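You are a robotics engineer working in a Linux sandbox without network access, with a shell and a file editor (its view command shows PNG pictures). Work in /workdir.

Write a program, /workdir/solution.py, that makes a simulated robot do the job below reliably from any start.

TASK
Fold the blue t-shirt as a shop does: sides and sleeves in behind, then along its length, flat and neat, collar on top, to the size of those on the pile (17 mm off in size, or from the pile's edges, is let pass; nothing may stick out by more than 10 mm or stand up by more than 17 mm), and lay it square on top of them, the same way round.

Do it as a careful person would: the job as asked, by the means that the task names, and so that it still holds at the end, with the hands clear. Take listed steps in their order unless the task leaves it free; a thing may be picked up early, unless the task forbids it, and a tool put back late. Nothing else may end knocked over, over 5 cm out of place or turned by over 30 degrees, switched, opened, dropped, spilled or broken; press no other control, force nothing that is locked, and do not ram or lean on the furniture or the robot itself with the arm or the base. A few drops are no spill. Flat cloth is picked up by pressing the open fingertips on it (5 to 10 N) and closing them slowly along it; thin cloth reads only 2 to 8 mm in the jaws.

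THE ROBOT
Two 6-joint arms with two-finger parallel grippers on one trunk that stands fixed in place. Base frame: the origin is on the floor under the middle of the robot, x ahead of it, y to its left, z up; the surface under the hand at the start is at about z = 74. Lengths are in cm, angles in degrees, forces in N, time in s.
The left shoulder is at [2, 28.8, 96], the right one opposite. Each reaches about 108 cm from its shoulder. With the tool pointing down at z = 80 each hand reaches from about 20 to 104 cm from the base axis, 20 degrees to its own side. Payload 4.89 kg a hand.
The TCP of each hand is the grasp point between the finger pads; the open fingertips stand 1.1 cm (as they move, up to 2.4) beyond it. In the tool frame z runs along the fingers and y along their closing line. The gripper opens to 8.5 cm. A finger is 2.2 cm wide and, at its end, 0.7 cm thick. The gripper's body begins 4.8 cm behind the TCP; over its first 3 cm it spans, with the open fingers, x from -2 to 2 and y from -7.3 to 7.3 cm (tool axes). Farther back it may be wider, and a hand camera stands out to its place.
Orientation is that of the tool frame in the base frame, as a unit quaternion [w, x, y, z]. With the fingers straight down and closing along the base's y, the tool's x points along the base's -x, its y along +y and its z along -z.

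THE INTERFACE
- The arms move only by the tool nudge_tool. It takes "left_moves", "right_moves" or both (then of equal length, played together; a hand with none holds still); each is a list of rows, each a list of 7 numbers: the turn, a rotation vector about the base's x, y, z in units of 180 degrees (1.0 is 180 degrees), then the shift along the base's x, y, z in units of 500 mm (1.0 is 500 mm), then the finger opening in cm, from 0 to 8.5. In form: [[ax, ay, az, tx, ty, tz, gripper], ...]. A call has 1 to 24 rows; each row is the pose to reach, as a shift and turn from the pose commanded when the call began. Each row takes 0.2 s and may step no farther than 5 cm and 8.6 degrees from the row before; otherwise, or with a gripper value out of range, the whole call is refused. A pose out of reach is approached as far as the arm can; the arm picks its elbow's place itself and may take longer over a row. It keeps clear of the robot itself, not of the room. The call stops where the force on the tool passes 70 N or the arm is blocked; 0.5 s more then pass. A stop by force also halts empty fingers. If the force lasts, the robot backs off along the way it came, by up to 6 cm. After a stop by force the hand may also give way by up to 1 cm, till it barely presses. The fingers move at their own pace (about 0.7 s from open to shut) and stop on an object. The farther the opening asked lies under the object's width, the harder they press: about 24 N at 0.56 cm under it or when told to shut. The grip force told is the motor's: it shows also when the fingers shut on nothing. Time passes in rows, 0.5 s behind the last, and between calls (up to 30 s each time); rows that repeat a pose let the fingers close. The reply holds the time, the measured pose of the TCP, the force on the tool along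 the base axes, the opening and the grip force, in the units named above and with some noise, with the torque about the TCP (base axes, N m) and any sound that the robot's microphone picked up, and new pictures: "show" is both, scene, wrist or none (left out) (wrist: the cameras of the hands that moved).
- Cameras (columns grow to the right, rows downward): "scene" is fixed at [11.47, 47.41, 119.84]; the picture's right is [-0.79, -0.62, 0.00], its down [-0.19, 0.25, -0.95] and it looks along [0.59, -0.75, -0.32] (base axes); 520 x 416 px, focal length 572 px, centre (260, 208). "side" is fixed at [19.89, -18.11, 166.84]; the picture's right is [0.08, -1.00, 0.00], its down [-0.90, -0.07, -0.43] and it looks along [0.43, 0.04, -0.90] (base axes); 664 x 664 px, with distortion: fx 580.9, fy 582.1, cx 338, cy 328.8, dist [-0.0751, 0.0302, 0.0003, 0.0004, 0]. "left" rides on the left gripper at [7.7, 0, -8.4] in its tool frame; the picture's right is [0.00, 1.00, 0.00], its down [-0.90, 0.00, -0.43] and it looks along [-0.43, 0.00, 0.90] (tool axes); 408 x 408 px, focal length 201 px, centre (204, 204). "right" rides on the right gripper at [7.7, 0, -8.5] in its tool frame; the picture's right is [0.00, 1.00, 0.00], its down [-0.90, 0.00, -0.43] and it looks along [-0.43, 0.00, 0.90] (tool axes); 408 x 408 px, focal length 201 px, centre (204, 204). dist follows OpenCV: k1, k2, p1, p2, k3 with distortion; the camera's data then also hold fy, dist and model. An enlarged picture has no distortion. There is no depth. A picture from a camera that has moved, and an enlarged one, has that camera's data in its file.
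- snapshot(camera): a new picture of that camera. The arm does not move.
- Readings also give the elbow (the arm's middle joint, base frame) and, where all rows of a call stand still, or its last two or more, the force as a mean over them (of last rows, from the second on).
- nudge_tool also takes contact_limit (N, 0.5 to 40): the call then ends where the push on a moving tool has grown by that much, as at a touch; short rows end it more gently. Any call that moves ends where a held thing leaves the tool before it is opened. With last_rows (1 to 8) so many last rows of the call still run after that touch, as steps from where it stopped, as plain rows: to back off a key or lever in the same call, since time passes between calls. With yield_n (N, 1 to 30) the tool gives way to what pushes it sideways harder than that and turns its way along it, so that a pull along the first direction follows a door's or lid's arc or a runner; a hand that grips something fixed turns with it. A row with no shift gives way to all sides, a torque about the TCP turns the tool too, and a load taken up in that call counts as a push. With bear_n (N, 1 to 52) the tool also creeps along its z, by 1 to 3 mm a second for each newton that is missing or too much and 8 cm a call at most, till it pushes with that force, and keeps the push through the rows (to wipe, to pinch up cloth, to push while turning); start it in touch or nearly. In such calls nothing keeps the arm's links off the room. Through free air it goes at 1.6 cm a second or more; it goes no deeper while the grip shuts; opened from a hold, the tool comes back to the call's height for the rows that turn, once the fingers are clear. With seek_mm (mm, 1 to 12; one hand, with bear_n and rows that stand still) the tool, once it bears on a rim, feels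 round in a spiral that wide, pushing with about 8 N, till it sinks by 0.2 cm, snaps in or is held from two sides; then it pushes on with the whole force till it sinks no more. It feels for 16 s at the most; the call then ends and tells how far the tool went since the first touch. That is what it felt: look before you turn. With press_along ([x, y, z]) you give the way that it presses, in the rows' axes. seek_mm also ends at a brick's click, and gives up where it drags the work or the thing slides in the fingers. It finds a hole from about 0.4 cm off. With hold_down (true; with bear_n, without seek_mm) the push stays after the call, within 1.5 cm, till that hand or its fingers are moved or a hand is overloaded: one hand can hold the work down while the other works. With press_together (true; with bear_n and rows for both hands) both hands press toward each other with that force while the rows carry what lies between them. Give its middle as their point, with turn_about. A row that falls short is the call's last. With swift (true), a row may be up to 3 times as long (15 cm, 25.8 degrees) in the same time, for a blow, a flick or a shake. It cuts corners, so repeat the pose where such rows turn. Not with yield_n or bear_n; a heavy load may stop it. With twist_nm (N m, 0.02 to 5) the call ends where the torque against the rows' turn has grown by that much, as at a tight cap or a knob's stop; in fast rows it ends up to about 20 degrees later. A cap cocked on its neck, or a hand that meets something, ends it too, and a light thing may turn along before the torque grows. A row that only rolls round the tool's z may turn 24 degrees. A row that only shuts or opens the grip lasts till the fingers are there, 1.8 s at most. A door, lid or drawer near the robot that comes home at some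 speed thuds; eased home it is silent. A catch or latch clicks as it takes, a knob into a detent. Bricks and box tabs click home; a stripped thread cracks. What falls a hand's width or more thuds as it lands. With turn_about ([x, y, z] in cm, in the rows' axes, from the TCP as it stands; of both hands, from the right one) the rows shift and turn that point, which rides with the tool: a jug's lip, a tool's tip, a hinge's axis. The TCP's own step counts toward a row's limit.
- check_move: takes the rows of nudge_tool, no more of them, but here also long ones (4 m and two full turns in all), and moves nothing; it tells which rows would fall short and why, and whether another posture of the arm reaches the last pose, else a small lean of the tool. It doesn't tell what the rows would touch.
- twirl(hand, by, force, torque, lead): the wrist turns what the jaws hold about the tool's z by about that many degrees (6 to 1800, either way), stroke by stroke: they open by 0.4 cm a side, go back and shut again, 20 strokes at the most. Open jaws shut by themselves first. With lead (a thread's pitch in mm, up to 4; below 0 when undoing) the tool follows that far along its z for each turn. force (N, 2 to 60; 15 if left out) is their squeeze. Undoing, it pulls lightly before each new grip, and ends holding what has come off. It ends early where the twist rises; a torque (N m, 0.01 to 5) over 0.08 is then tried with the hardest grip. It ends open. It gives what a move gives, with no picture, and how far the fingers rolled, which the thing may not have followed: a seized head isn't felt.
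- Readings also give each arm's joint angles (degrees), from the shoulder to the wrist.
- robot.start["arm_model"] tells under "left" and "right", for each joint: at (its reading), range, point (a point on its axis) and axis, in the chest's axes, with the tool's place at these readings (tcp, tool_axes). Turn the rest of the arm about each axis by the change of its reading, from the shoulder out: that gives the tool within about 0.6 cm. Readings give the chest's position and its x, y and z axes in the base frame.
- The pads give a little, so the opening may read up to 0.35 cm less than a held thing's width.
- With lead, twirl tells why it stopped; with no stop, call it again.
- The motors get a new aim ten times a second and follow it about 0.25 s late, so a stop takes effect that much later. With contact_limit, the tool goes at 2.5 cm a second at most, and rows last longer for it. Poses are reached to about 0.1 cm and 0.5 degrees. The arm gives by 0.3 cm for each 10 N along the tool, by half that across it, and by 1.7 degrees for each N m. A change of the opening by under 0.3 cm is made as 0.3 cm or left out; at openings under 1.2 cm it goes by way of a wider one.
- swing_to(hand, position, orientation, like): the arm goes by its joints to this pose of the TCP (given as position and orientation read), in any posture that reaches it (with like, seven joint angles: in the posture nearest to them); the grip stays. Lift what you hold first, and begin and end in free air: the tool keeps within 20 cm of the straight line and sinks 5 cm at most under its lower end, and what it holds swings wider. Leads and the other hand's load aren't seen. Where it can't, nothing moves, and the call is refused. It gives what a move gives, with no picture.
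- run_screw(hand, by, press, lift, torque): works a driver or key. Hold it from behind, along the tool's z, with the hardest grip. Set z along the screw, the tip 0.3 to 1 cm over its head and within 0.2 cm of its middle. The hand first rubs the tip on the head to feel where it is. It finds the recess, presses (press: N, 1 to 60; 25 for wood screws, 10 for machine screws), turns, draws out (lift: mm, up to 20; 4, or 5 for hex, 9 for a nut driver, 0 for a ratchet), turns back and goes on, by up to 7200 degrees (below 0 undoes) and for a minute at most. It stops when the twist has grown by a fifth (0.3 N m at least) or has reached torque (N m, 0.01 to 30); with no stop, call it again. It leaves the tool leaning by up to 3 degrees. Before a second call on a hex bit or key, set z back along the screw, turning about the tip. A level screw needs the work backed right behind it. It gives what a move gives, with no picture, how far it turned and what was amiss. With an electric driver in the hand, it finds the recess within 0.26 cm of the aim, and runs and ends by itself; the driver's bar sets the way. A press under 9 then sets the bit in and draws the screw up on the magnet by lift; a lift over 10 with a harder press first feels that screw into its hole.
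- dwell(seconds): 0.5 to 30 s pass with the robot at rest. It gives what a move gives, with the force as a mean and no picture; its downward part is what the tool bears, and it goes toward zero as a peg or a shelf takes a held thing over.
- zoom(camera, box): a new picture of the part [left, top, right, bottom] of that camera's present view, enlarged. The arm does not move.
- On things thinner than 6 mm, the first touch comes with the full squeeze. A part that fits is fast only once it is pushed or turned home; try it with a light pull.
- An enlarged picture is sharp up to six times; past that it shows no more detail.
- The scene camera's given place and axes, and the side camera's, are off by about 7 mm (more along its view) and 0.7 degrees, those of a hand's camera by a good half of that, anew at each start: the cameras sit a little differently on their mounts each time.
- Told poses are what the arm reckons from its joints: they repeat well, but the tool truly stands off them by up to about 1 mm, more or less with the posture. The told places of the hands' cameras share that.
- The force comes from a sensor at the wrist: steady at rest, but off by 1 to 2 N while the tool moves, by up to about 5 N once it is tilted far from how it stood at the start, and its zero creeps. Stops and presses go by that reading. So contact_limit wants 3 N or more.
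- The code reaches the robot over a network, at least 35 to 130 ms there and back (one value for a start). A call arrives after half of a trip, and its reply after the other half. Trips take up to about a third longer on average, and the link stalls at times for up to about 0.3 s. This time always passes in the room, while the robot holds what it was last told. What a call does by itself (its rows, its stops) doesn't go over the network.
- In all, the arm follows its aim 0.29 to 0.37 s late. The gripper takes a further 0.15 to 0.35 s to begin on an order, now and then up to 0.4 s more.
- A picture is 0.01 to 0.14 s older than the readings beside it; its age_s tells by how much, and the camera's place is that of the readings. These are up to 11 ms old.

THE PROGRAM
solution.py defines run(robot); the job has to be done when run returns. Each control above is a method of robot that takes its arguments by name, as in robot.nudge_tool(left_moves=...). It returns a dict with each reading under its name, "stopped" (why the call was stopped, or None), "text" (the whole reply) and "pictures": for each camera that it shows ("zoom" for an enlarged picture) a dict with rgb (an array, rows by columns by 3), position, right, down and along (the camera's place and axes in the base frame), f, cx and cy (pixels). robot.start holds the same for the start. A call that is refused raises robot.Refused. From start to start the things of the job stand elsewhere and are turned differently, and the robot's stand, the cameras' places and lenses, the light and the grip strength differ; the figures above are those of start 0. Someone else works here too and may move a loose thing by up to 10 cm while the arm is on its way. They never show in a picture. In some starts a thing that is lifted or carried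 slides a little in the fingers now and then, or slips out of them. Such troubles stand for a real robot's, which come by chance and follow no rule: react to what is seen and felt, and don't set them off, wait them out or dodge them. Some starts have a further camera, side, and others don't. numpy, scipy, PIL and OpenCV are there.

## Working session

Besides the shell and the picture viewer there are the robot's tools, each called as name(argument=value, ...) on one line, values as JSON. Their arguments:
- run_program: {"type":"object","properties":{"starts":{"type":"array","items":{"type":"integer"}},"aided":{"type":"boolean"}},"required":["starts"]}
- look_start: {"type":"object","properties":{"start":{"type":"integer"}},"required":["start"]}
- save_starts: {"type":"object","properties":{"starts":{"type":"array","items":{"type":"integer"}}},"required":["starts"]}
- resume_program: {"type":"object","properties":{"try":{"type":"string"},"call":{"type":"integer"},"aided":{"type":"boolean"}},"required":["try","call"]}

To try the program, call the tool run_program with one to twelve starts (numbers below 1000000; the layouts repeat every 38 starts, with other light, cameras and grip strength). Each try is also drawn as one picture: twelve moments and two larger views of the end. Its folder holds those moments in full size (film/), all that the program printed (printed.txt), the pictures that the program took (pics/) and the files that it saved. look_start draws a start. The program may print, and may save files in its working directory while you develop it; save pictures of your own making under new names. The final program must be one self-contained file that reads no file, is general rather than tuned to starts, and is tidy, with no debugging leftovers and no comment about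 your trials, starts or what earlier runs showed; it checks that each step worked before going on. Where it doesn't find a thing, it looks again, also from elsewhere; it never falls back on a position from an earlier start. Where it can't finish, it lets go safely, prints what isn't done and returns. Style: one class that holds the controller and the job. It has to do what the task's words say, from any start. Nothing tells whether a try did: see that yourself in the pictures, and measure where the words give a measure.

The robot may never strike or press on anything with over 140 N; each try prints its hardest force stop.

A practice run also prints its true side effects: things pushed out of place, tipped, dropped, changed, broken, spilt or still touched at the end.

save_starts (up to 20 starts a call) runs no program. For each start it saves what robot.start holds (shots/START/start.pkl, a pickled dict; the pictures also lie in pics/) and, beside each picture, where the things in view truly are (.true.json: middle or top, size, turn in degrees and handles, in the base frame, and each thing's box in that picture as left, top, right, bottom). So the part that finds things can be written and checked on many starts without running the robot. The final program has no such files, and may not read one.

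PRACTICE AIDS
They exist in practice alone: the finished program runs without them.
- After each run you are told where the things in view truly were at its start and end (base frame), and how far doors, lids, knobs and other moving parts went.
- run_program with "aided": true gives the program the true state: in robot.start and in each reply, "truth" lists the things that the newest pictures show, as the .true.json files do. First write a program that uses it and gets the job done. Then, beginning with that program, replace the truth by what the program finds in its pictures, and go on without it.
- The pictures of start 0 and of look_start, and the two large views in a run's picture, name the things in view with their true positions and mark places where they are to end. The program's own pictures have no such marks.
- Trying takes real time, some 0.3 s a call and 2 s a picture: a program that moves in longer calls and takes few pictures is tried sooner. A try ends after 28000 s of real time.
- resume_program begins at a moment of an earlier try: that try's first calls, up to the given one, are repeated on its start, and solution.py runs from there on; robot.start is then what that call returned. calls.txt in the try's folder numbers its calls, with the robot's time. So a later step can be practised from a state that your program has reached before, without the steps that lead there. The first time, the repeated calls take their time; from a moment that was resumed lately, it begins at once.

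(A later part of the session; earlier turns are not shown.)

View /workdir/out/a.png

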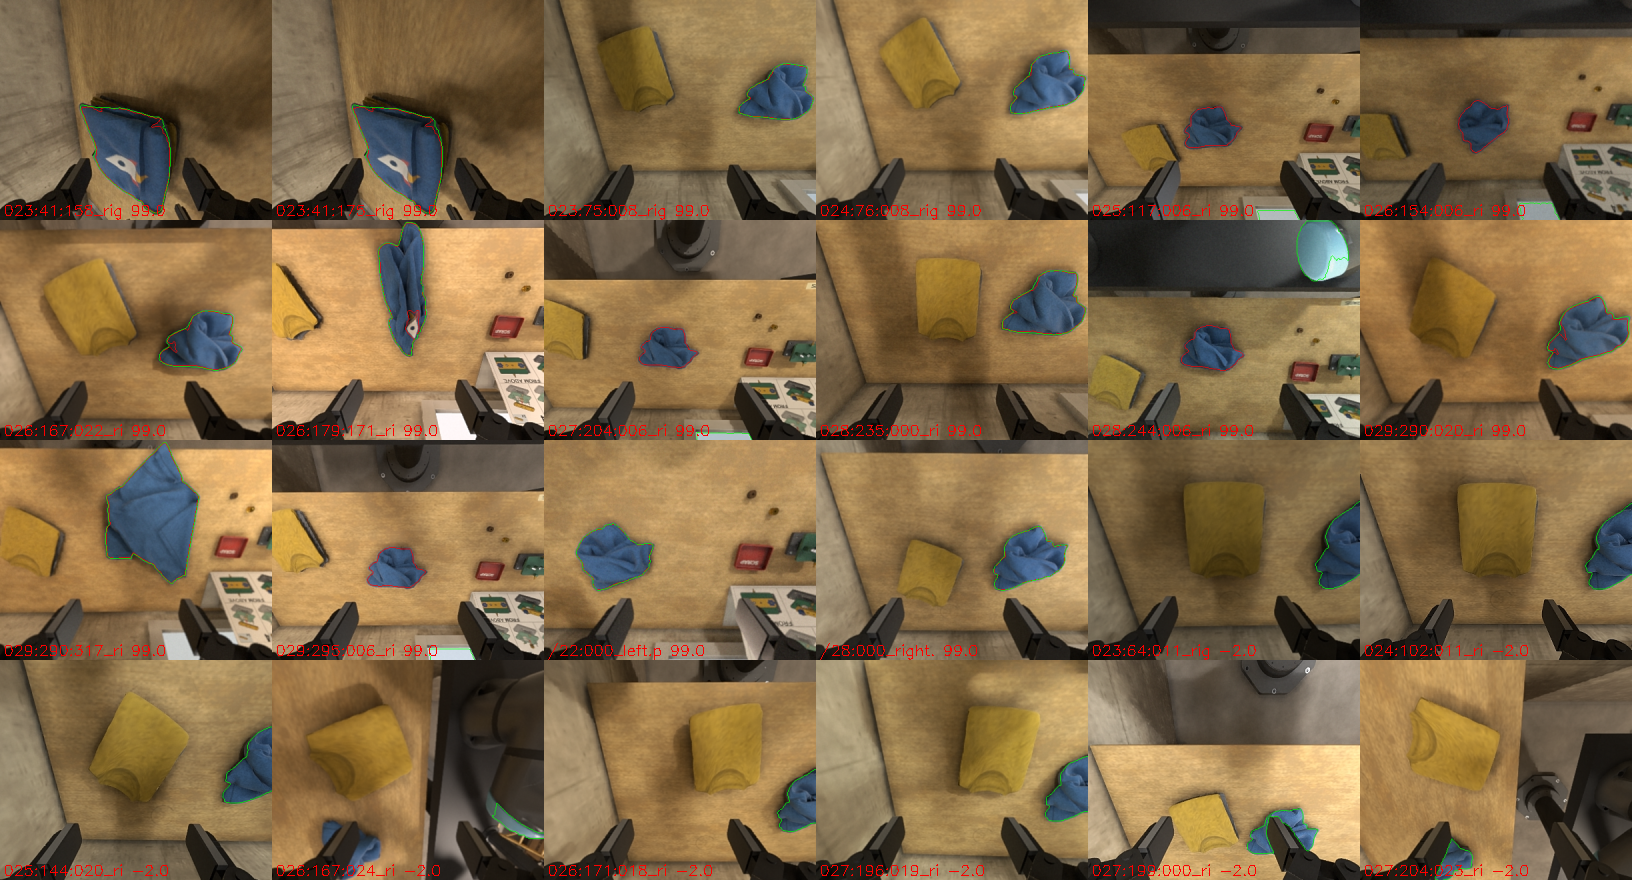

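```bash
cd /workdir && wc -l src/* && cat src/10_head.py src/20_control.py
```

```text
  151 src/10_head.py
  270 src/20_control.py
  192 src/30_eyes.py
  245 src/40_spread.py
  240 src/50_fold.py
 1098 total
"""Spread the blue t-shirt, fold it as a shop does and lay it on the pile.

Lengths are in cm and angles in degrees, in the base frame.  A hand's state is
the place of its shut fingertips, its yaw, its lean and its opening.
"""
import itertools
import math

import cv2
import numpy as np
from scipy.optimize import least_squares
from scipy.spatial import cKDTree, distance
from scipy.spatial.transform import Rotation

HANDS = ("left", "right")
OUTWARD = {"left": 1, "right": -1}
FINGERS_DOWN = Rotation.from_quat([0, 1, 0, 0])

# The arm.
FINGERTIP = 2.45        # shut fingertips beyond the TCP
HAND_LENGTH = 24.2      # wrist centre to TCP
WRIST_LINK = 10.0       # end of the forearm to the wrist centre
WRIST_OFFSET = 13.4     # wrist centre beside the plane of the arm
UPPER_ARM = 42.5
FOREARM = 39.2
ARM_LENGTH = 80.9       # shoulder to the end of the forearm, elbow all but straight
ARM_FOLDED = 20.0       # the same with the arm drawn in as far as it can be
EASY_REACH = 98.0       # how far over the bench the fingers reach with a slight lean
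ARMS_APART = 3.2        # least gap between the arms
ROOM = 39.0             # from this far ahead of the shoulders on, both wrists have room beside each other
MOST_LEAN = 68.0
ROW_TURN = 8.0
OPEN = 8.5
CLOTH_IN_JAWS = (0.1, 1.6)      # shut jaws that read between these hold cloth

# The flat shirt, in its own frame: u from the hem toward the collar, v from the middle line.
LENGTH = 43.5
HALF_WIDTH = 15.2
ARMPIT = 25.7
SHOULDER_LINE = [(39, 12), (40.5, 9.5), (43.5, 4.5), (42.7, 0)]
FLAT_AREA = 1385
SHOULDER_GRIP = 13.5    # v of the places by which it is hung

# The side folds lie this far inside the pile's edges: at the sleeve, and at the hem, which spreads when it is hung.
FOLD_MARGINS = (0.65, 1.8)

PILE_EDGE = 0.9         # the pile's outline lies this far under its top
PILE_RIM = (1.0, 0.7)   # the pile's shaded rim, which its outline leaves out


def heading(degrees):
    return np.array([math.cos(math.radians(degrees)), math.sin(math.radians(degrees))])


def bearing(vector):
    return math.degrees(math.atan2(vector[1], vector[0]))


def wrap(degrees):
    return (degrees + 180) % 360 - 180


def unit(vector):
    return np.asarray(vector, float) / np.linalg.norm(vector)


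def axes(degrees):
    """Rows: the direction with this bearing and the direction to its left."""
    return np.array([heading(degrees), heading(degrees + 90)])


def along_line(corners, spacing):
    """Evenly spaced points on the line through these corners."""
    corners = np.asarray(corners, float)
    run = np.r_[0, np.cumsum(np.linalg.norm(np.diff(corners, axis=0), axis=1))]
    at = np.linspace(0, run[-1], int(run[-1] / spacing) + 2)
    return np.column_stack([np.interp(at, run, column) for column in corners.T])


def closed(outline, spacing=0.2):
    """Evenly spaced points all round an outline."""
    return along_line(np.r_[outline, outline[:1]], spacing)


def both(**change):
    """A step that makes the same change to both hands."""
    return {hand: change for hand in HANDS}


def pointing(lean):
    """The direction of fingers that lean from straight down toward this vector, by its length."""
    angle = math.radians(np.linalg.norm(lean))
    return np.r_[math.sin(angle) * heading(bearing(lean)), -math.cos(angle)]


def orientation(yaw, lean):
    """Fingers down, turned by yaw, then pointed toward the lean vector by its length."""
    tilt = Rotation.from_rotvec([lean[1], -lean[0], 0], degrees=True)
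    return tilt * Rotation.from_euler("z", yaw, degrees=True) * FINGERS_DOWN


def to_plane(picture, pixels, z):
    """Where the rays through these pixels meet the level z."""
    pixels = np.asarray(pixels, float) + 0.5
    rays = (np.outer(pixels[:, 0] - picture["cx"], picture["right"])
            + np.outer(pixels[:, 1] - picture["cy"], picture["down"])
            + picture["f"] * np.asarray(picture["along"]))
    eye = np.asarray(picture["position"], float)
    return eye[:2] + rays[:, :2] * ((z - eye[2]) / np.minimum(rays[:, 2:], -1.0))


def to_pixels(picture, points):
    """Where these points in space lie in the picture."""
    rays = np.asarray(points, float) - picture["position"]
    depth = np.maximum(rays @ picture["along"], 1e-3)
    return np.stack([picture["cx"] + picture["f"] * (rays @ picture["right"]) / depth,
                     picture["cy"] + picture["f"] * (rays @ picture["down"]) / depth], -1) - 0.5


def area(outline):
    return cv2.contourArea(outline.astype(np.float32))


def centroid(outline):
    moments = cv2.moments(outline.astype(np.float32))
    return np.array([moments["m10"], moments["m01"]]) / moments["m00"]


def depth_inside(outline, point):
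    return cv2.pointPolygonTest(outline.astype(np.float32), (float(point[0]), float(point[1])), True)


def inside_edge(outline, place, inward, depth):
    """The point this deep inside the edge that lies outward of a place."""
    u, v = ((outline - place) @ axes(bearing(inward)).T).T
    return place + (u[np.argmin(1000 * np.maximum(abs(v), 0.6) + u)] + depth) * inward


def box_outline(box):
    """The outline of a box, which is given as its middle, its bearing, its length and its width."""
    middle, way, *size = box
    return closed(middle + np.array([(1, 1), (-1, 1), (-1, -1), (1, -1)]) * size / 2 @ axes(way), 1)


def body_pattern(sides=(1, -1)):
    """Points on the flat shirt's neck, and on its shoulder and seam at these sides."""
    top = along_line(SHOULDER_LINE, 0.8)
    half = np.r_[along_line([(6, HALF_WIDTH), (20, HALF_WIDTH)], 1), top]
    return np.concatenate([(half if side in sides else top[top[:, 1] < 7]) * (1, side) for side in (1, -1)])


class ShirtFolder:
    def __init__(self, robot):
        self.robot = robot
        self.reading = robot.start
        self.table = 74.0
        chest = np.array(robot.start["chest position"])
        self.shoulder = {h: chest + robot.start["arm_model"][h]["point"][0] for h in HANDS}
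        self.state = {h: self.measured(h, robot.start[h + "_grip_width"]) for h in HANDS}
        self.lookouts = np.array([(33.0, -62.0), (80.0, 25.0)])     # where the right hand may go to look
        self.shirt = np.array([58.0, -5.0])                         # where the shirt is thought to be
        self.frame = None                                           # the flat shirt's origin and bearing
        self.front = self.back = self.left_end = None               # the free part of the bench
        self.right_wall = -math.inf
        self.pile = self.pile_top = None                            # its box and the level of its top
        self.outline = self.face_up = None                          # the shirt as it was last seen
        self.aim = np.zeros(2)                                      # correction to the place of a lay on the pile
        self.camera_error = np.zeros(3)                             # of the right hand's camera, in tool axes

    # ------------------------------------------------------------------ arms

    def tool(self, hand):
        """The measured place and orientation of the TCP."""
        w, x, y, z = self.reading[hand + "_orientation"]
        return np.array(self.reading[hand + "_position"], float), Rotation.from_quat([x, y, z, w])

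    def measured(self, hand, opening):
        """The hand's state as read: x, y, z, yaw, lean x, lean y, opening."""
        place, turn = self.tool(hand)
        fingers = turn.apply([0, 0, 1])
        lean = math.degrees(math.acos(min(1.0, -fingers[2]))) * heading(bearing(fingers))
        yaw = (orientation(0, lean).inv() * turn).as_rotvec(degrees=True)[2]
        arm = bearing(place - self.shoulder[hand])
        return np.r_[place + FINGERTIP * fingers, arm + wrap(-yaw - arm), lean, min(opening, OPEN)]

    def wrist(self, hand, state):
        """Seen from the shoulder: the forearm's end, the wrist's first joint and its centre."""
        fingers = pointing(state[4:6])
        centre = state[:3] - (FINGERTIP + HAND_LENGTH) * fingers - self.shoulder[hand]
        aside = math.asin(min(1.0, WRIST_OFFSET / np.linalg.norm(centre[:2])))
        normal = np.r_[heading(bearing(centre) + OUTWARD[hand] * math.degrees(aside) + 90), 0]
        joint = centre - WRIST_LINK * unit(np.cross(fingers, normal))
        return joint + OUTWARD[hand] * WRIST_OFFSET * normal, joint, centre

    def reach(self, hand, state):
        return np.linalg.norm(self.wrist(hand, state)[0])

    def limb(self, hand, state):
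        """Balls that fill the arm, the hand and its camera: their centres and their radii."""
        end, joint, centre = self.wrist(hand, state)
        inward, link, fingers = unit(joint - end), unit(centre - joint), pointing(state[4:6])
        reach = min(np.linalg.norm(end), ARM_LENGTH)
        along = (reach ** 2 + UPPER_ARM ** 2 - FOREARM ** 2) / (2 * reach)
        upward = unit((0, 0, 1) - unit(end) * unit(end)[2])
        elbow = along * unit(end) + math.sqrt(max(0, UPPER_ARM ** 2 - along ** 2)) * upward
        knuckle = 3.5 + 0.2 * state[6]
        marks = orientation(state[3], state[4:6]).apply(
            [(0, knuckle, -8.5), (0, -knuckle, -8.5), (4, 0, -13), (8, 0, -11)]) + state[:3] - self.shoulder[hand]
        begins, ends, radii = zip(
            (16.3 * inward, elbow + 13.8 * inward, 5),
            (elbow + 14.7 * inward, elbow + 2.7 * inward, 5.5),
            (elbow + 0.7 * inward, end + 0.7 * inward, 3.8),
            (end - 1.3 * inward, joint - 0.7 * inward, 4),
            (joint - 2 * link, centre, 4),
            (centre - 2 * fingers, centre + 15 * fingers, 4),
            (marks[0], marks[1], 2.2),
            (marks[2], marks[3], 2.5))
        return self.shoulder[hand] + np.linspace(begins, ends, 20).reshape(-1, 3), np.tile(radii, 20)

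    def gap(self, states):
        (left, left_radii), (right, right_radii) = (self.limb(h, states[h]) for h in HANDS)
        return (distance.cdist(left, right) - left_radii[:, None] - right_radii).min()

    def most_lean(self, state):
        """How far the hand may lean at this height, so that the wrist stays clear of the bench."""
        return min(MOST_LEAN, 42 + 5 * (state[2] - self.table))

    def outstretched(self, hand, state):
        """The lean with which the hand reaches farthest."""
        return self.most_lean(state) * unit((state[:3] - self.shoulder[hand])[:2])

    def within_reach(self, hand, state):
        """The state, with the fingers pointed outward as much more as the arm needs."""
        for share in np.linspace(0, 1, 69):
            tried = self.changed(state, lean=(1 - share) * state[4:6] + share * self.outstretched(hand, state))
            if self.reach(hand, tried) < ARM_LENGTH:
                break
        return tried

    def strains(self, states):
        """By how much the arms overreach, or come too near the trunk, the bench, each other or the wall."""
        reaches = np.array([self.reach(h, states[h]) for h in HANDS])
        leans = np.array([np.linalg.norm(states[h][4:6]) - self.most_lean(states[h]) for h in HANDS])
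        balls, radii = self.limb("right", states["right"])
        return np.maximum(0, np.r_[reaches - ARM_LENGTH, ARM_FOLDED - reaches, leans / 3,
                                   ARMS_APART - self.gap(states), self.right_wall + 2.5 - (balls[:, 1] - radii).min()])

    def eased(self, route):
        """The route, with the hands leaning as little otherwise as will take the strains out of it."""
        eased, relief = [], np.zeros(4)
        for states in route:
            def leaning(more):
                return {h: self.changed(states[h], lean=states[h][4:6] + lean)
                        for h, lean in zip(HANDS, more.reshape(2, 2))}

            def misfit(more):
                return np.r_[more, more - relief, 100 * self.strains(leaning(more))]

            if self.strains(states).any() or np.abs(relief).max() > 0.5:
                relief = least_squares(misfit, relief, x_scale=10, ftol=1e-3, max_nfev=25).x
            eased.append(leaning(relief))
        return eased

    def yaws_for(self, places, closing, turn=0):
        """Yaws that close the fingers along this bearing, with room for the cameras and for the wrists to turn."""
        arms = np.array([bearing(places[h] - self.shoulder[h][:2]) + 12 * OUTWARD[h] for h in HANDS])

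        def cost(twists):
            states = {h: np.r_[places[h], self.table, arm + twist - turn / 2, 0, 0, 0]
                      for h, arm, twist in zip(HANDS, arms, twists)}
            cameras = (self.limb(h, states[h])[0][-1] for h in HANDS)
            return (np.abs(twists).sum() + 30 * np.maximum(0, np.abs(twists) + abs(turn) / 2 - 155).sum()
                    + 20 * max(0, 18 - math.dist(*cameras)))

        choices = (wrap(closing + np.array([-90, 90]) + turn / 2 - arm) for arm in arms)
        return dict(zip(HANDS, arms + min(itertools.product(*choices), key=cost) - turn / 2))

    # ------------------------------------------------------------ controller

    @staticmethod
    def changed(state, xy=None, z=None, by=None, yaw=None, lean=None, opening=None):
        state = state.copy()
        for part, value in ((slice(0, 2), xy), (2, z), (3, yaw), (slice(4, 6), lean), (6, opening)):
            if value is not None:
                state[part] = value
        if by is not None:
            state[:len(by)] += by
        return state

    def route(self, steps, pace=4.5):
        """Both hands' states along these steps, each of which holds changes to one hand or both."""
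        states, route = self.state, []
        for step in steps:
            goals = {h: self.changed(states[h], **step.get(h, {})) for h in HANDS}
            ways = {h: goals[h] - states[h] for h in HANDS}
            count = math.ceil(max(max(np.linalg.norm(way[:3]) / pace, np.linalg.norm(way[3:6]) / ROW_TURN, 1)
                                  for way in ways.values()))
            route += [{h: goals[h] - rest / count * ways[h] for h in HANDS} for rest in reversed(range(count))]
            states = goals
        return route

    def rows(self, route):
        """The poses and openings for both hands along a route, in steps that the robot accepts."""
        rows, last = [], {h: self.tool(h) for h in HANDS}
        for states in route:
            shifts, turns = {}, {}
            for hand in HANDS:
                state = self.within_reach(hand, states[hand])
                shifts[hand] = state[:3] - FINGERTIP * pointing(state[4:6]) - last[hand][0]
                turns[hand] = (orientation(state[3], state[4:6]) * last[hand][1].inv()).as_rotvec(degrees=True)
            parts = math.ceil(max(max(np.linalg.norm(shifts[h]) / 4.9, np.linalg.norm(turns[h]) / 8.5, 1) for h in HANDS))
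            for part in np.arange(1, parts + 1) / parts:
                rows.append({h: (last[h][0] + part * shifts[h],
                                 Rotation.from_rotvec(part * turns[h], degrees=True) * last[h][1], states[h][6])
                             for h in HANDS})
            last = rows[-1]
        return rows

    def send(self, rows, **options):
        for hand in rows[0]:
            place, turn = self.tool(hand)
            options[hand + "_moves"] = [
                [*((q * turn.inv()).as_rotvec() / np.pi).tolist(), *((p - place) / 50).tolist(), float(opening)]
                for p, q, opening in (row[hand] for row in rows)]
        self.reading = self.robot.nudge_tool(**options)

    def follow(self, route, **options):
        """Take the hands along a route; tell whether they arrived."""
        moving = [h for h in HANDS if any(np.any(states[h] != self.state[h]) for states in route)] or HANDS
        rows = [{h: row[h] for h in moving} for row in self.rows(route)]
        calls = math.ceil(len(rows) / 24)
        for call in range(calls):
            part = rows[call * len(rows) // calls:(call + 1) * len(rows) // calls]
            self.send(part, **options)
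            if self.reading["stopped"] or any(np.linalg.norm(self.tool(h)[0] - part[-1][h][0]) > 1.5 for h in moving):
                self.state = self.state | {h: self.measured(h, part[-1][h][2]) for h in moving}
                return False
        self.state = route[-1]
        return True

    def move(self, steps, pace=4.5, **options):
        return self.follow(self.route(steps, pace), **options)

    def glide(self, steps, pace=4.5, **options):
        """A move in which the hands lean as they must to keep the arms within reach and clear."""
        return self.follow(self.eased(self.route(steps, pace)), **options)

    def park(self, hand, beside):
        """The change that takes a hand out of the way of the other and of its view."""
        aside = OUTWARD[hand] * max(OUTWARD[hand] * beside[1] + 29, 5)
        return dict(xy=(min(beside[0], 50), aside), z=self.table + 32, yaw=0, lean=0)

    def travel(self, goal):
        """Take the empty hands through free air to this step, one after the other where they would meet."""
        for _ in range(3):
            up = {h: dict(z=max(self.state[h][2], self.table + 11)) for h in HANDS}
            orders = [[goal]] + [[{h: goal[h]}, goal] for h in HANDS]
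            orders += [[{h: self.park(h, self.shirt)}, {other: goal[other]}, goal] for h, other in (HANDS, HANDS[::-1])]
            best, chosen = -math.inf, None
            for order in orders:
                route = self.route([up, *order])
                gaps = [self.gap({h: self.within_reach(h, states[h]) for h in HANDS}) for states in route]
                if min(gaps) > best:
                    best, chosen = min(gaps), route
                if best > min(ARMS_APART + 3, gaps[0], gaps[-1]) - 0.3:
                    break
            if self.follow(self.eased(chosen)):
                return True
            for hand in HANDS:
                self.make_room(hand)
        return False

    def make_room(self, hand):
        """Move a hand a little, the way that frees the arms best."""
        def freedom(by):
            states = self.state | {hand: self.changed(self.state[hand], by=by)}
            return min(self.gap(states), 12) - 2 * self.strains(states).sum() + 0.2 * by[2]

        ways = [5 * unit(way) for way in itertools.product((-1, 0, 1), (-1, 0, 1), (0, 1)) if any(way)]
        self.move([{hand: dict(by=max(ways, key=freedom))}])

    def holds(self, hand):
        return self.state[hand][6] == 0 and CLOTH_IN_JAWS[0] < self.reading[hand + "_grip_width"] < CLOTH_IN_JAWS[1]

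    def square_pose(self, hand, state):
        """The nearest yaw and lean with which the arm reaches this state, both fingertips equally low, or None."""
        outward = state[:2] - self.shoulder[hand][:2]
        for turn, angle in sorted(itertools.product(range(-45, 46, 15), range(0, 37, 2)), key=np.linalg.norm):
            way = heading(state[3] + turn)
            pose = dict(yaw=state[3] + turn, lean=angle * way * np.sign(way @ outward))
            if self.reach(hand, self.changed(state, **pose)) < ARM_LENGTH:
                return pose
        return None

    def pinch(self, places, yaws, opening=3.5, thickness=0.4):
        """Press the open fingertips on the cloth and shut them; tell whether the hands hold it."""
        above, down = {h: self.park(h, self.shirt) for h in HANDS}, {}
        for hand, place in places.items():
            pose = self.square_pose(hand, np.r_[place, self.table + thickness, yaws[hand], 0, 0, 0])
            if pose is None:
                return False
            down[hand] = dict(pose, z=self.table + thickness + 0.02 * np.linalg.norm(pose["lean"]))
            above[hand] = dict(pose, xy=place, z=down[hand]["z"] + 9, opening=opening)
        if self.travel(above) and self.glide([down]):
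            self.send([{h: (*self.tool(h), gap) for h in places} for gap in (opening, opening, 0, 0, 0)], bear_n=7)
            self.state = self.state | {h: self.changed(self.state[h], z=self.measured(h, 0)[2], opening=0) for h in places}
        if all(self.holds(h) for h in places):
            return True
        self.let_go()
        return False

    def carry(self, steps, pace=4.5, **options):
        """Take both hands through these steps; tell whether they arrived and still hold the cloth."""
        return self.glide(steps, pace, **options) and all(self.holds(h) for h in HANDS)

    def let_go(self, onward=(0, 0), opening=2.0, rise=2.0):
        """Open the fingers a little and draw them off the cloth, onward and up."""
        self.move([{h: dict(opening=min(OPEN, max(opening, self.reading[h + "_grip_width"] + 1))) for h in HANDS}])
        self.glide([both(by=(*onward, rise)), both(by=(*np.multiply(onward, 0.3), 5 - rise)),
                    both(by=(0, 0, 4), lean=0)], 3)
```

```bash
cd /workdir && cat src/30_eyes.py
```

```text
    # ------------------------------------------------------------------ eyes

    @staticmethod
    def colours(picture):
        return cv2.GaussianBlur(picture["rgb"].astype(np.float32), (0, 0), 0.8) + 2

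    @staticmethod
    def blobs(mask):
        """Outlines, in pixels, of the sizeable patches of a mask."""
        mask = cv2.morphologyEx(mask.astype(np.uint8), cv2.MORPH_OPEN, np.ones((2, 2), np.uint8), anchor=(0, 0))
        outlines, _ = cv2.findContours(mask, cv2.RETR_EXTERNAL, cv2.CHAIN_APPROX_NONE)
        return [o[:, 0].astype(float) + 1 for o in outlines if cv2.contourArea(o) > 400]

    @staticmethod
    def in_full_view(pixels):
        """Is this outline clear of the picture's border and of the open fingers?"""
        across, down = np.abs(pixels[:, 0] - 204), pixels[:, 1]
        return across.max() < 200 and down.min() > 3 and down.max() < 320 and not np.any((across > 62) & (down > 224))

    def shirt_in(self, picture):
        """The pixel outline of the largest patch of blue cloth, or None.  The wood tells the light's colour."""
        red, green, blue = np.moveaxis(self.colours(picture), -1, 0)
        wood = (red > 1.45 * blue) & (red > 30)
        to_red, to_green = (np.median((blue / other)[wood]) for other in (red, green)) if wood.any() else (0.55, 0.66)
        found = self.blobs((blue > 2.1 * to_red * red + 2) & (blue > 1.56 * to_green * green))
        found = [o for o in found if 200 < area(to_plane(picture, o, self.table)) < 2500]
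        return max(found, key=area, default=None)

    def shows_print(self, picture, pixels):
        """Does the print on the shirt's front show inside this outline?"""
        inside = cv2.fillPoly(np.zeros(picture["rgb"].shape[:2], np.uint8), [pixels.astype(np.int32)], 1)
        inside = cv2.erode(inside, np.ones((7, 7), np.uint8)) > 0
        red, green, blue = self.colours(picture)[inside].T
        return np.count_nonzero((red > 0.85 * blue) & (red > 2 * np.median(red)) & (blue > 0.8 * red)) > 12

    def sample(self, picture, places, z):
        """The colours at these places on the level z, NaN where the picture doesn't show them."""
        at = to_pixels(picture, np.concatenate([places, np.full((*places.shape[:2], 1), z)], -1)).astype(np.float32)
        seen = cv2.remap(self.colours(picture), at[..., 0], at[..., 1], cv2.INTER_LINEAR)
        across, down = np.abs(at[..., 0] - 204), at[..., 1]
        seen[(across > 202) | (down < 1) | (down > 330) | ((across > 62) & (down > 222))] = np.nan
        return seen

    def top_view(self, picture, xs, ys):
        """Hue of the bench on a grid: log(blue / red) and log(green / red), NaN where unseen."""
        seen = self.sample(picture, np.stack(np.meshgrid(xs, ys, indexing="ij"), -1), self.table)
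        hue = np.log(seen[..., :0:-1] / seen[..., :1])
        hue[seen[..., 0] > 250] = -0.55, -0.25
        return hue

    @staticmethod
    def end_of_wood(places, hue):
        """The first of these places at which the wood's warm hue gives way to a greyer one."""
        seen = np.count_nonzero(np.isfinite(hue), axis=1) > 5
        level = np.nanmedian(hue[seen], axis=1)
        steps = np.array([np.median(level[i:i + 4]) - np.median(level[i - 7:i - 1]) for i in range(7, len(level) - 2)])
        if len(steps) == 0 or steps.max() < 0.1:
            return None
        return places[seen][8 + np.argmax(steps > min(0.2, 0.7 * steps.max()))]

    def bench_in(self, picture, heap):
        """The bench's front edge, its back wall and the nearest thing left of the heap."""
        middle = centroid(heap)
        xs, ys = middle[0] + np.arange(-55, 55, 0.5), middle[1] + np.arange(-16, 55, 0.5)
        hue = self.top_view(picture, xs, ys)
        hue[cv2.dilate((hue[..., 0] > 0.3).astype(np.uint8), np.ones((7, 7), np.uint8)) > 0] = np.nan
        strip = hue[:, ys < middle[1] + 20, 0]
        nearer, farther = xs < middle[0], xs > middle[0] + 12
        front = self.end_of_wood(xs[nearer][::-1], strip[nearer][::-1])
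        back = self.end_of_wood(xs[farther], strip[farther])
        if front is None or back is None or back - front < 55:
            return None
        beside = ys > heap[:, 1].max() + 3
        hue = hue[(xs > front + 2) & (xs < back - 6)][:, beside]
        foreign = (np.abs(hue - np.nanmedian(hue, axis=(0, 1))) > 0.3).any(axis=-1)
        taken = (np.count_nonzero(foreign, axis=0) > 3) | np.isnan(hue[..., 0]).all(axis=0)
        return front, back, ys[beside][np.argmax(taken) if taken.any() else -1]

    def pile_in(self, picture):
        """The pixel outline of the pile's top shirt, which is of a much deeper yellow than the wood."""
        red, green, blue = np.moveaxis(self.colours(picture), -1, 0)
        yellow = cv2.medianBlur(np.log(green / blue) - 1.5 * np.log(red / green), 3)
        warm = (red > 1.3 * blue) & (red > 30) & (red > 0.9 * green)
        if np.count_nonzero(warm) < 2000:
            return None
        wood = np.percentile(yellow[warm], 35)
        deep = warm & (yellow > wood + 0.22)
        if not deep.any():
            return None
        for pixels in self.blobs(warm & (yellow > 0.58 * wood + 0.42 * np.median(yellow[deep]))):
            outline = to_plane(picture, pixels, self.table + 3)
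            size = cv2.minAreaRect(outline.astype(np.float32))[1]
            if 12 < min(size) and max(size) < 32 and area(outline) > 0.8 * np.prod(size):
                return pixels
        return None

    @staticmethod
    def rectangle(outline, toward=0):
        """Middle, bearing (the one nearer to toward), length and width of a folded shirt's outline."""
        points = closed(outline)

        def extent(degrees):
            return np.diff(np.percentile(points @ axes(degrees).T, [4, 96], axis=0), axis=0)

        way = min(np.arange(0, 90, 0.5), key=lambda degrees: extent(degrees).prod())
        way += 90 * np.argmax(extent(way))
        u, v = (points @ axes(way).T).T
        levels = np.linspace(u.min() + 3.5, u.max() - 3.5, 12)
        centres = [np.percentile(v[abs(u - level) < 0.6], [0, 100]).mean() for level in levels]
        way = toward + wrap(2 * (way + math.degrees(np.polyfit(levels, centres, 1)[0]) - toward)) / 2
        low, high = np.percentile(points @ axes(way).T, [1, 99], axis=0)
        return (low + high) / 2 @ axes(way), way, *(high - low)

    def collar_bearing(self, picture, box, z):
        """Toward which end of a folded shirt the collar lies: its seams show as lines across the middle."""
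        middle, way, length, _ = box
        lines = []
        for end in (way, way + 180):
            local = np.stack(np.meshgrid(length / 2 - np.arange(1.5, 8, 0.15), np.arange(-2, 2, 0.2)), -1)
            profile = np.log(self.sample(picture, middle + local @ axes(end), z)[..., 0]).mean(axis=0)
            lines.append(np.abs(profile[8:] - 2 * profile[4:-4] + profile[:-8]).mean())
        return wrap(way + 180 * np.argmax(lines))

    @staticmethod
    def fit(pattern, outline, origin, way):
        """Shift and turn a pattern of points onto an outline; gives origin, bearing and the share that lies on it."""
        points = closed(outline)
        tree = cKDTree(points)
        for slack in np.linspace(4, 1, 25):
            gaps, nearest = tree.query(origin + pattern @ axes(way))
            weights = 1 / (1 + (gaps / slack) ** 2) ** 2
            mean = [np.average(p, axis=0, weights=weights) for p in (pattern, points[nearest])]
            spread = (weights * (pattern - mean[0]).T) @ (points[nearest] - mean[1])
            way = math.degrees(math.atan2(spread[0, 1] - spread[1, 0], np.trace(spread)))
            origin = mean[1] - mean[0] @ axes(way)
        return origin, way, np.mean(1 / (1 + (gaps / 1.5) ** 4))

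    @staticmethod
    def end_in(outline, toward):
        """The corners of the wide, straight end that lies about this way, or None."""
        ends = []
        for way in toward + np.arange(-45, 46, 3):
            u, v = (outline @ axes(way).T).T
            order = np.argsort(-u)
            wide = np.maximum.accumulate(v[order]) - np.minimum.accumulate(v[order]) > 1.6 * HALF_WIDTH
            if wide.any():
                level = u[order][np.argmax(wide)]
                cap = outline[u > level - 1]
                ends.append((u.max() - level, [cap[np.argmax(cap @ heading(way + side))] for side in (-60, 60)]))
        depth, corners = min(ends, key=lambda end: end[0], default=(np.inf, None))
        return corners if depth < 9 and math.dist(*corners) < 2.4 * HALF_WIDTH else None

    def look(self, target, height, yaw=0):
        """A picture from above this place, by the right hand, which leans where it cannot get right above it."""
        best = target + (7.7 - 0.14 * (height + 11)) * heading(yaw)
        nearer = unit(self.shoulder["right"][:2] - best)
        for back_off in range(0, 40, 2):
            place = np.clip(best + back_off * nearer, *self.lookouts)
            above = dict(xy=place, z=self.table + height, yaw=yaw, opening=OPEN,
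                         lean=np.degrees(np.arctan((best - place) / height)))
            if self.reach("right", self.changed(self.state["right"], **above)) < ARM_LENGTH:
                break
        self.travel({"right": above, "left": self.park("left", target)})
        picture = self.robot.snapshot(camera="right")["pictures"]["right"]
        return self.corrected(picture | {"turn": self.tool("right")[1]}, self.camera_error)

    @staticmethod
    def corrected(picture, error):
        return picture | {"position": picture["position"] - picture["turn"].apply(error)}

    def find(self, detect, guess, name, height):
        """Look for a thing until it is in full view; gives the picture and its outline in pixels."""
        for aside in ((0, 0), (0, -25), (0, 22), (-15, -10), (12, -10)):
            target = guess + aside
            for rise in (0, 3, 8, 13):
                picture = self.look(target, height + rise)
                pixels = detect(picture)
                if pixels is None:
                    break
                if self.in_full_view(pixels):
                    return picture, pixels
                outline = to_plane(picture, pixels, self.table)
                target = (outline.min(axis=0) + outline.max(axis=0)) / 2
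        raise RuntimeError(f"the {name} was not found")

    def see_shirt(self, height=41, level=0.5):
        """Note the outline of the shirt, which lies at this level above the bench, and whether its front shows."""
        picture, pixels = self.find(self.shirt_in, self.shirt, "blue t-shirt", height)
        self.outline = closed(to_plane(picture, pixels, self.table + level))
        self.shirt = (self.outline.min(axis=0) + self.outline.max(axis=0)) / 2
        self.face_up = self.shows_print(picture, pixels)
```

```bash
cd /workdir && cat src/40_spread.py
```

```text
    # ---------------------------------------------------------------- survey

    def survey(self):
        """Find the shirt, the pile and the free part of the bench."""
        for hand in HANDS:
            pixels = self.shirt_in(self.robot.start["pictures"][hand])
            if pixels is not None:
                self.shirt = centroid(to_plane(self.robot.start["pictures"][hand], pixels, self.table))
                break
        self.move([both(z=self.table + 34)])
        self.see_shirt()
        for aside in ((-14, 5), (-20, 8), (-9, 0)):
            bench = self.bench_in(self.look(self.shirt + aside, 43), self.outline)
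            if bench:
                self.front, self.back, self.left_end = bench
                break
        else:
            raise RuntimeError("the bench's edges were not found")
        self.lookouts[1, 0] = self.back - 20
        picture, pixels = self.find(self.pile_in, np.array([self.front + 27, self.left_end - 66]), "pile", 38)
        self.pile = self.rectangle(to_plane(picture, pixels, self.table + 3))
        self.right_wall = self.wall_in(picture, self.pile[0])
        self.lookouts[0, 1] = self.right_wall + 21
        self.pile_top = self.touch(self.pile[0])
        self.check_camera()
        self.see_pile()

    def wall_in(self, picture, beside):
        """The y of the wall to the right of the pile, which lies at this place."""
        xs, ys = beside[0] + np.arange(-22, 22, 0.5), beside[1] - np.arange(0, 50, 0.5)
        hue = self.top_view(picture, xs, ys)[..., 0].T
        hue[:, (xs < self.front + 1) | (xs > self.back - 1)] = np.nan
        hue[np.hypot(*np.meshgrid(xs - beside[0], ys - beside[1])) < 16] = np.nan
        return self.end_of_wood(ys, hue) or beside[1] - 18

    def touch(self, place):
        """The height at which the shut fingers of the right hand come to bear lightly on what lies at this place."""
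        self.glide([{"right": dict(xy=place, z=self.table + 7, lean=0, opening=0)}])
        free = self.reading["right_contact_force"][2]
        for _ in range(6):
            self.send([{"right": (*self.tool("right"), 0)}] * 16, bear_n=6)
            if abs(self.reading["right_contact_force"][2] - free) > 3.5:
                break
        self.state = self.state | {"right": self.measured("right", 0)}
        return self.state["right"][2] + 0.6

    def check_camera(self):
        """See the pile from several sides, and note the error in the camera's place that makes the views agree."""
        def disagreement(error):
            middles = np.array([centroid(to_plane(self.corrected(picture, error), pixels, self.pile_top - PILE_EDGE))
                                for picture, pixels in views])
            return np.r_[(middles - middles.mean(axis=0)).ravel(), 0.12 * error]

        for _ in range(2):
            views = []
            for yaw, aside in ((-90, 12), (0, -12), (0, 12), (90, 12)):
                picture = self.look(self.pile[0] + aside * heading(yaw + 90), 29, yaw)
                pixels = self.pile_in(picture)
                if pixels is not None and self.in_full_view(pixels):
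                    views.append((picture, pixels))
            if len(views) > 2:
                found = least_squares(disagreement, np.zeros(3))
                if np.abs(found.fun).max() < 0.7:
                    self.camera_error = found.x
                    return
            self.see_pile()

    def see_pile(self):
        """Measure the pile's box; its bearing is that of the collar."""
        picture, pixels = self.find(self.pile_in, self.pile[0], "pile", 27)
        outline = to_plane(picture, pixels, self.pile_top - PILE_EDGE)
        collar = self.collar_bearing(picture, self.rectangle(outline), self.pile_top)
        middle, way, *size = self.rectangle(outline, collar)
        self.pile = middle, way, *np.add(size, PILE_RIM)

    def free_strip(self):
        """The stretch of bench, in y, between the pile and the things on the left."""
        return box_outline(self.pile)[:, 1].max(), self.left_end

    # ------------------------------------------------------------- spreading

    @staticmethod
    def pair(middle, line, span):
        """Places for the two hands; the line runs from the right hand to the left."""
        return {h: middle + OUTWARD[h] * span / 2 * heading(line) for h in HANDS}

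    def lay_track(self, way):
        """Where the hands' middle begins and ends a lay along this bearing."""
        right, left = self.free_strip()
        if way == 0:
            y = min(max(0, right + 28), left - 25.5)
            across = min(self.shoulder["left"][1] + abs(y) + HALF_WIDTH, EASY_REACH)
            reached = self.shoulder["left"][0] + math.sqrt(EASY_REACH ** 2 - across ** 2)
            end = min(86, self.back - 15.5, max(self.front + 40, reached))
            return np.array([max(21.5, self.front - 8), y]), np.array([end, y])
        ends = np.clip(np.clip(0, right + 24, left - 26) + np.array([-21, 21]), right + 5, left - 7)
        return [np.array([self.front + 24, y]) for y in (ends if way == 90 else ends[::-1])]

    def lean_needed(self, line, way, span):
        """How far the hands would have to lean for such a lay."""
        return max(np.linalg.norm(self.within_reach(h, np.r_[place, self.table + z, 0, 0, 0, 0])[4:6])
                   for middle, z in zip(self.lay_track(way), (LENGTH, 1))
                   for h, place in self.pair(middle, line, span).items())

    def relay(self, grips, length, turn):
        """Hang the shirt from two places and lay it out again; gives the bearing of the lay, or None.

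        If the arms can turn the hanging shirt by the given angle, it is laid away from the robot.
        Otherwise it is laid sideways, from where it can be taken up either way round.
        """
        first, span = bearing(grips[0] - grips[1]), np.linalg.norm(grips[0] - grips[1])
        sideways = abs(turn) > 112
        if abs(wrap(first + (0 if sideways else turn) - 90)) > 90:
            grips, first = grips[::-1], first + 180
        first = 90 + wrap(first - 90)
        line, way = 90, 0
        if sideways:
            line, way = min(((a, b) for a in (0, 180) for b in (90, -90)),
                            key=lambda c: max(25, self.lean_needed(*c, span + 4)) + abs(c[0] - first) / 20)
        places = dict(zip(HANDS, grips))
        yaws = self.yaws_for(places, first + 90, line - first)
        if not self.pinch(places, yaws):
            return None

        def step(at, height, now=line, **more):
            return {h: dict(xy=place, z=self.table + height, yaw=yaws[h] + now - first, **more)
                    for h, place in self.pair(at, now, span).items()}

        middle = (grips[0] + grips[1]) / 2
        above = (middle + self.shirt) / 2
        held = self.carry([step(middle, 6, first), step(above, 24, first)])
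        if held:
            span = min(span + 7, 33)
            self.carry([step(above, 24, first)], 0.45, contact_limit=3)
            span = np.linalg.norm((self.state["left"] - self.state["right"])[:2]) - 1.2
            held = all(self.holds(h) for h in HANDS)
        begin, end = self.lay_track(way)
        ahead = heading(way)
        landed = begin + min(np.linalg.norm(end - begin) - 9, 36) * ahead
        hang = [step(above, length, first)]
        hang += [step(above + share * (begin - above), length + 3, first + share * (line - first),
                      lean=-20 * share * ahead * (way == 0)) for share in (0.25, 0.5, 0.75, 1, 1, 1)]
        lay = [step(begin + ahead, length - 1), step(landed, 6.5, lean=0), step(end, 1.3)]
        held = held and self.carry(hang) and self.carry(lay, 4)
        self.shirt = end - 21 * ahead
        if not held:
            self.put_down()
            return None
        self.let_go(2 * ahead)
        return way

    def put_down(self):
        """Lower whatever is still held onto the middle of the free bench, and let go."""
        holding = [h for h in HANDS if self.holds(h)]
        if holding:
            self.shirt = np.array([self.front + 25, np.mean(self.free_strip())])
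            shift = self.shirt - np.mean([self.state[h][:2] for h in holding], axis=0)
            idle = {h: self.park(h, self.shirt) for h in HANDS if h not in holding}
            drag = np.clip(max(self.state[h][2] for h in holding) - self.table - 10, 0, 34)
            self.glide([idle, {h: dict(by=shift - (drag / 2, 0), lean=0) for h in holding},
                        {h: dict(by=(drag, 0), z=self.table + 4) for h in holding}])
        self.let_go()

    def take_off_pile(self, tries):
        """Lift the shirt off the pile with the right hand and lay it on the bench."""
        middle, way, _, _ = self.pile
        spots = [middle + np.array([u, v]) @ axes(way) for u in (8, 4, 0, -4, -8) for v in (6, 0, -6)]
        spots = [spot for spot in spots if depth_inside(self.outline, spot) > 2]
        grip, level = self.inset(self.outline, self.outline[np.argmax(self.outline[:, 1])], 2.5), self.table
        if spots:
            grip, level = spots[tries % len(spots)], self.pile_top
        if self.pinch({"right": grip}, {"right": way}, thickness=level - self.table + 0.8):
            self.glide([{"right": dict(by=(0, 0, 8))}, {"right": dict(xy=self.shirt, z=self.pile_top + LENGTH)}])
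            self.put_down()

    @staticmethod
    def inset(outline, point, depth):
        """The place this deep inside the outline, beside its nearest point."""
        edge = outline[np.argmin(np.linalg.norm(outline - point, axis=1))]
        tried = [edge + depth * heading(degrees) for degrees in range(0, 360, 10)]
        return max(tried, key=lambda place: depth_inside(outline, place))

    def local(self, points):
        return (points - self.frame[0]) @ axes(self.frame[1]).T

    def placed(self, u, v):
        return self.frame[0] + np.array([u, v]) @ axes(self.frame[1])

    def lies_open(self, outline):
        """Is the shirt open enough to tell its ends apart?  Notes its frame if so."""
        if area(outline) < 0.8 * FLAT_AREA:
            return False
        pattern = np.r_[body_pattern(), along_line([(0.7, -14), (0.7, 14)], 1.5)]
        fits = [self.fit(pattern, outline, centroid(outline) - 23 * heading(way), way) for way in range(0, 360, 30)]
        self.frame = self.fit(body_pattern(), outline, *max(fits, key=lambda found: found[2])[:2])[:2]
        return True

    def shortfall(self, outline):
        """By how much the open shirt's hem, body or sleeves fall short of the flat shirt's."""
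        u, v = self.local(outline).T
        hem = max(abs(inside_edge(np.c_[u, v], (0, at), heading(0), 0)[0]) for at in (-12, 0, 12))
        body = min(np.ptp(v[abs(u - at) < 1]) for at in (6, 12, 20))
        sleeve = min(v[u > 22].max(), -v[u > 22].min())
        return max(hem - 1.5, 2 * (2 * HALF_WIDTH - body), (22 - sleeve) / 3, (FLAT_AREA - area(outline)) / 70)

    def spread(self):
        """Hang and lay the shirt until it lies flat, face down and collar toward the robot; tell whether it does.

        The end that trails in a lay comes to lie flattest, so the next hang is from that end.
        """
        trailing = None
        for passes in range(12):
            self.see_shirt()
            if max(depth_inside(box_outline(self.pile), point) for point in self.outline[::20]) > 2.5 \
                    or depth_inside(self.outline, self.pile[0]) > 0:
                self.take_off_pile(passes)
                trailing = None
                continue
            outline, face_up = self.outline, self.face_up
            by_shoulders = False
            if self.lies_open(outline):
                collar = self.frame[1]
                if not face_up and abs(wrap(collar - 180)) < 12 and self.shortfall(outline) < 0.2 + 0.3 * passes:
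                    return True
                by_shoulders = trailing is not None and abs(wrap(collar - trailing)) < 90
                trailing = collar + 180
            corners = None if trailing is None or area(outline) < 0.5 * FLAT_AREA else self.end_in(outline, trailing)
            if by_shoulders:
                inward = -heading(collar)
                grips = [inside_edge(outline, self.placed(38, v), inward, 1.4) for v in (-SHOULDER_GRIP, SHOULDER_GRIP)]
                way = self.relay(grips, 40, wrap(180 * face_up - bearing(inward)))
            elif corners:
                across = unit(corners[1] - corners[0])
                inward = heading(bearing(across) + 90)
                grips = [inside_edge(outline, place, inward, 1.3)
                         for place in (corners[0] + 1.6 * across, corners[1] - 1.6 * across)]
                way = self.relay(grips, 42, wrap(180 * (not face_up) - bearing(inward)))
            else:
                hull = cv2.convexHull(outline.astype(np.float32))[:, 0]
                gaps = distance.cdist(hull, hull)
                tips = hull[list(np.unravel_index(np.argmax(gaps * (gaps < 32)), gaps.shape))]
                way = self.relay([self.inset(outline, tip, 2.2) for tip in tips], 38, 180)
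            trailing = None if way is None else way + 180
        return False
```

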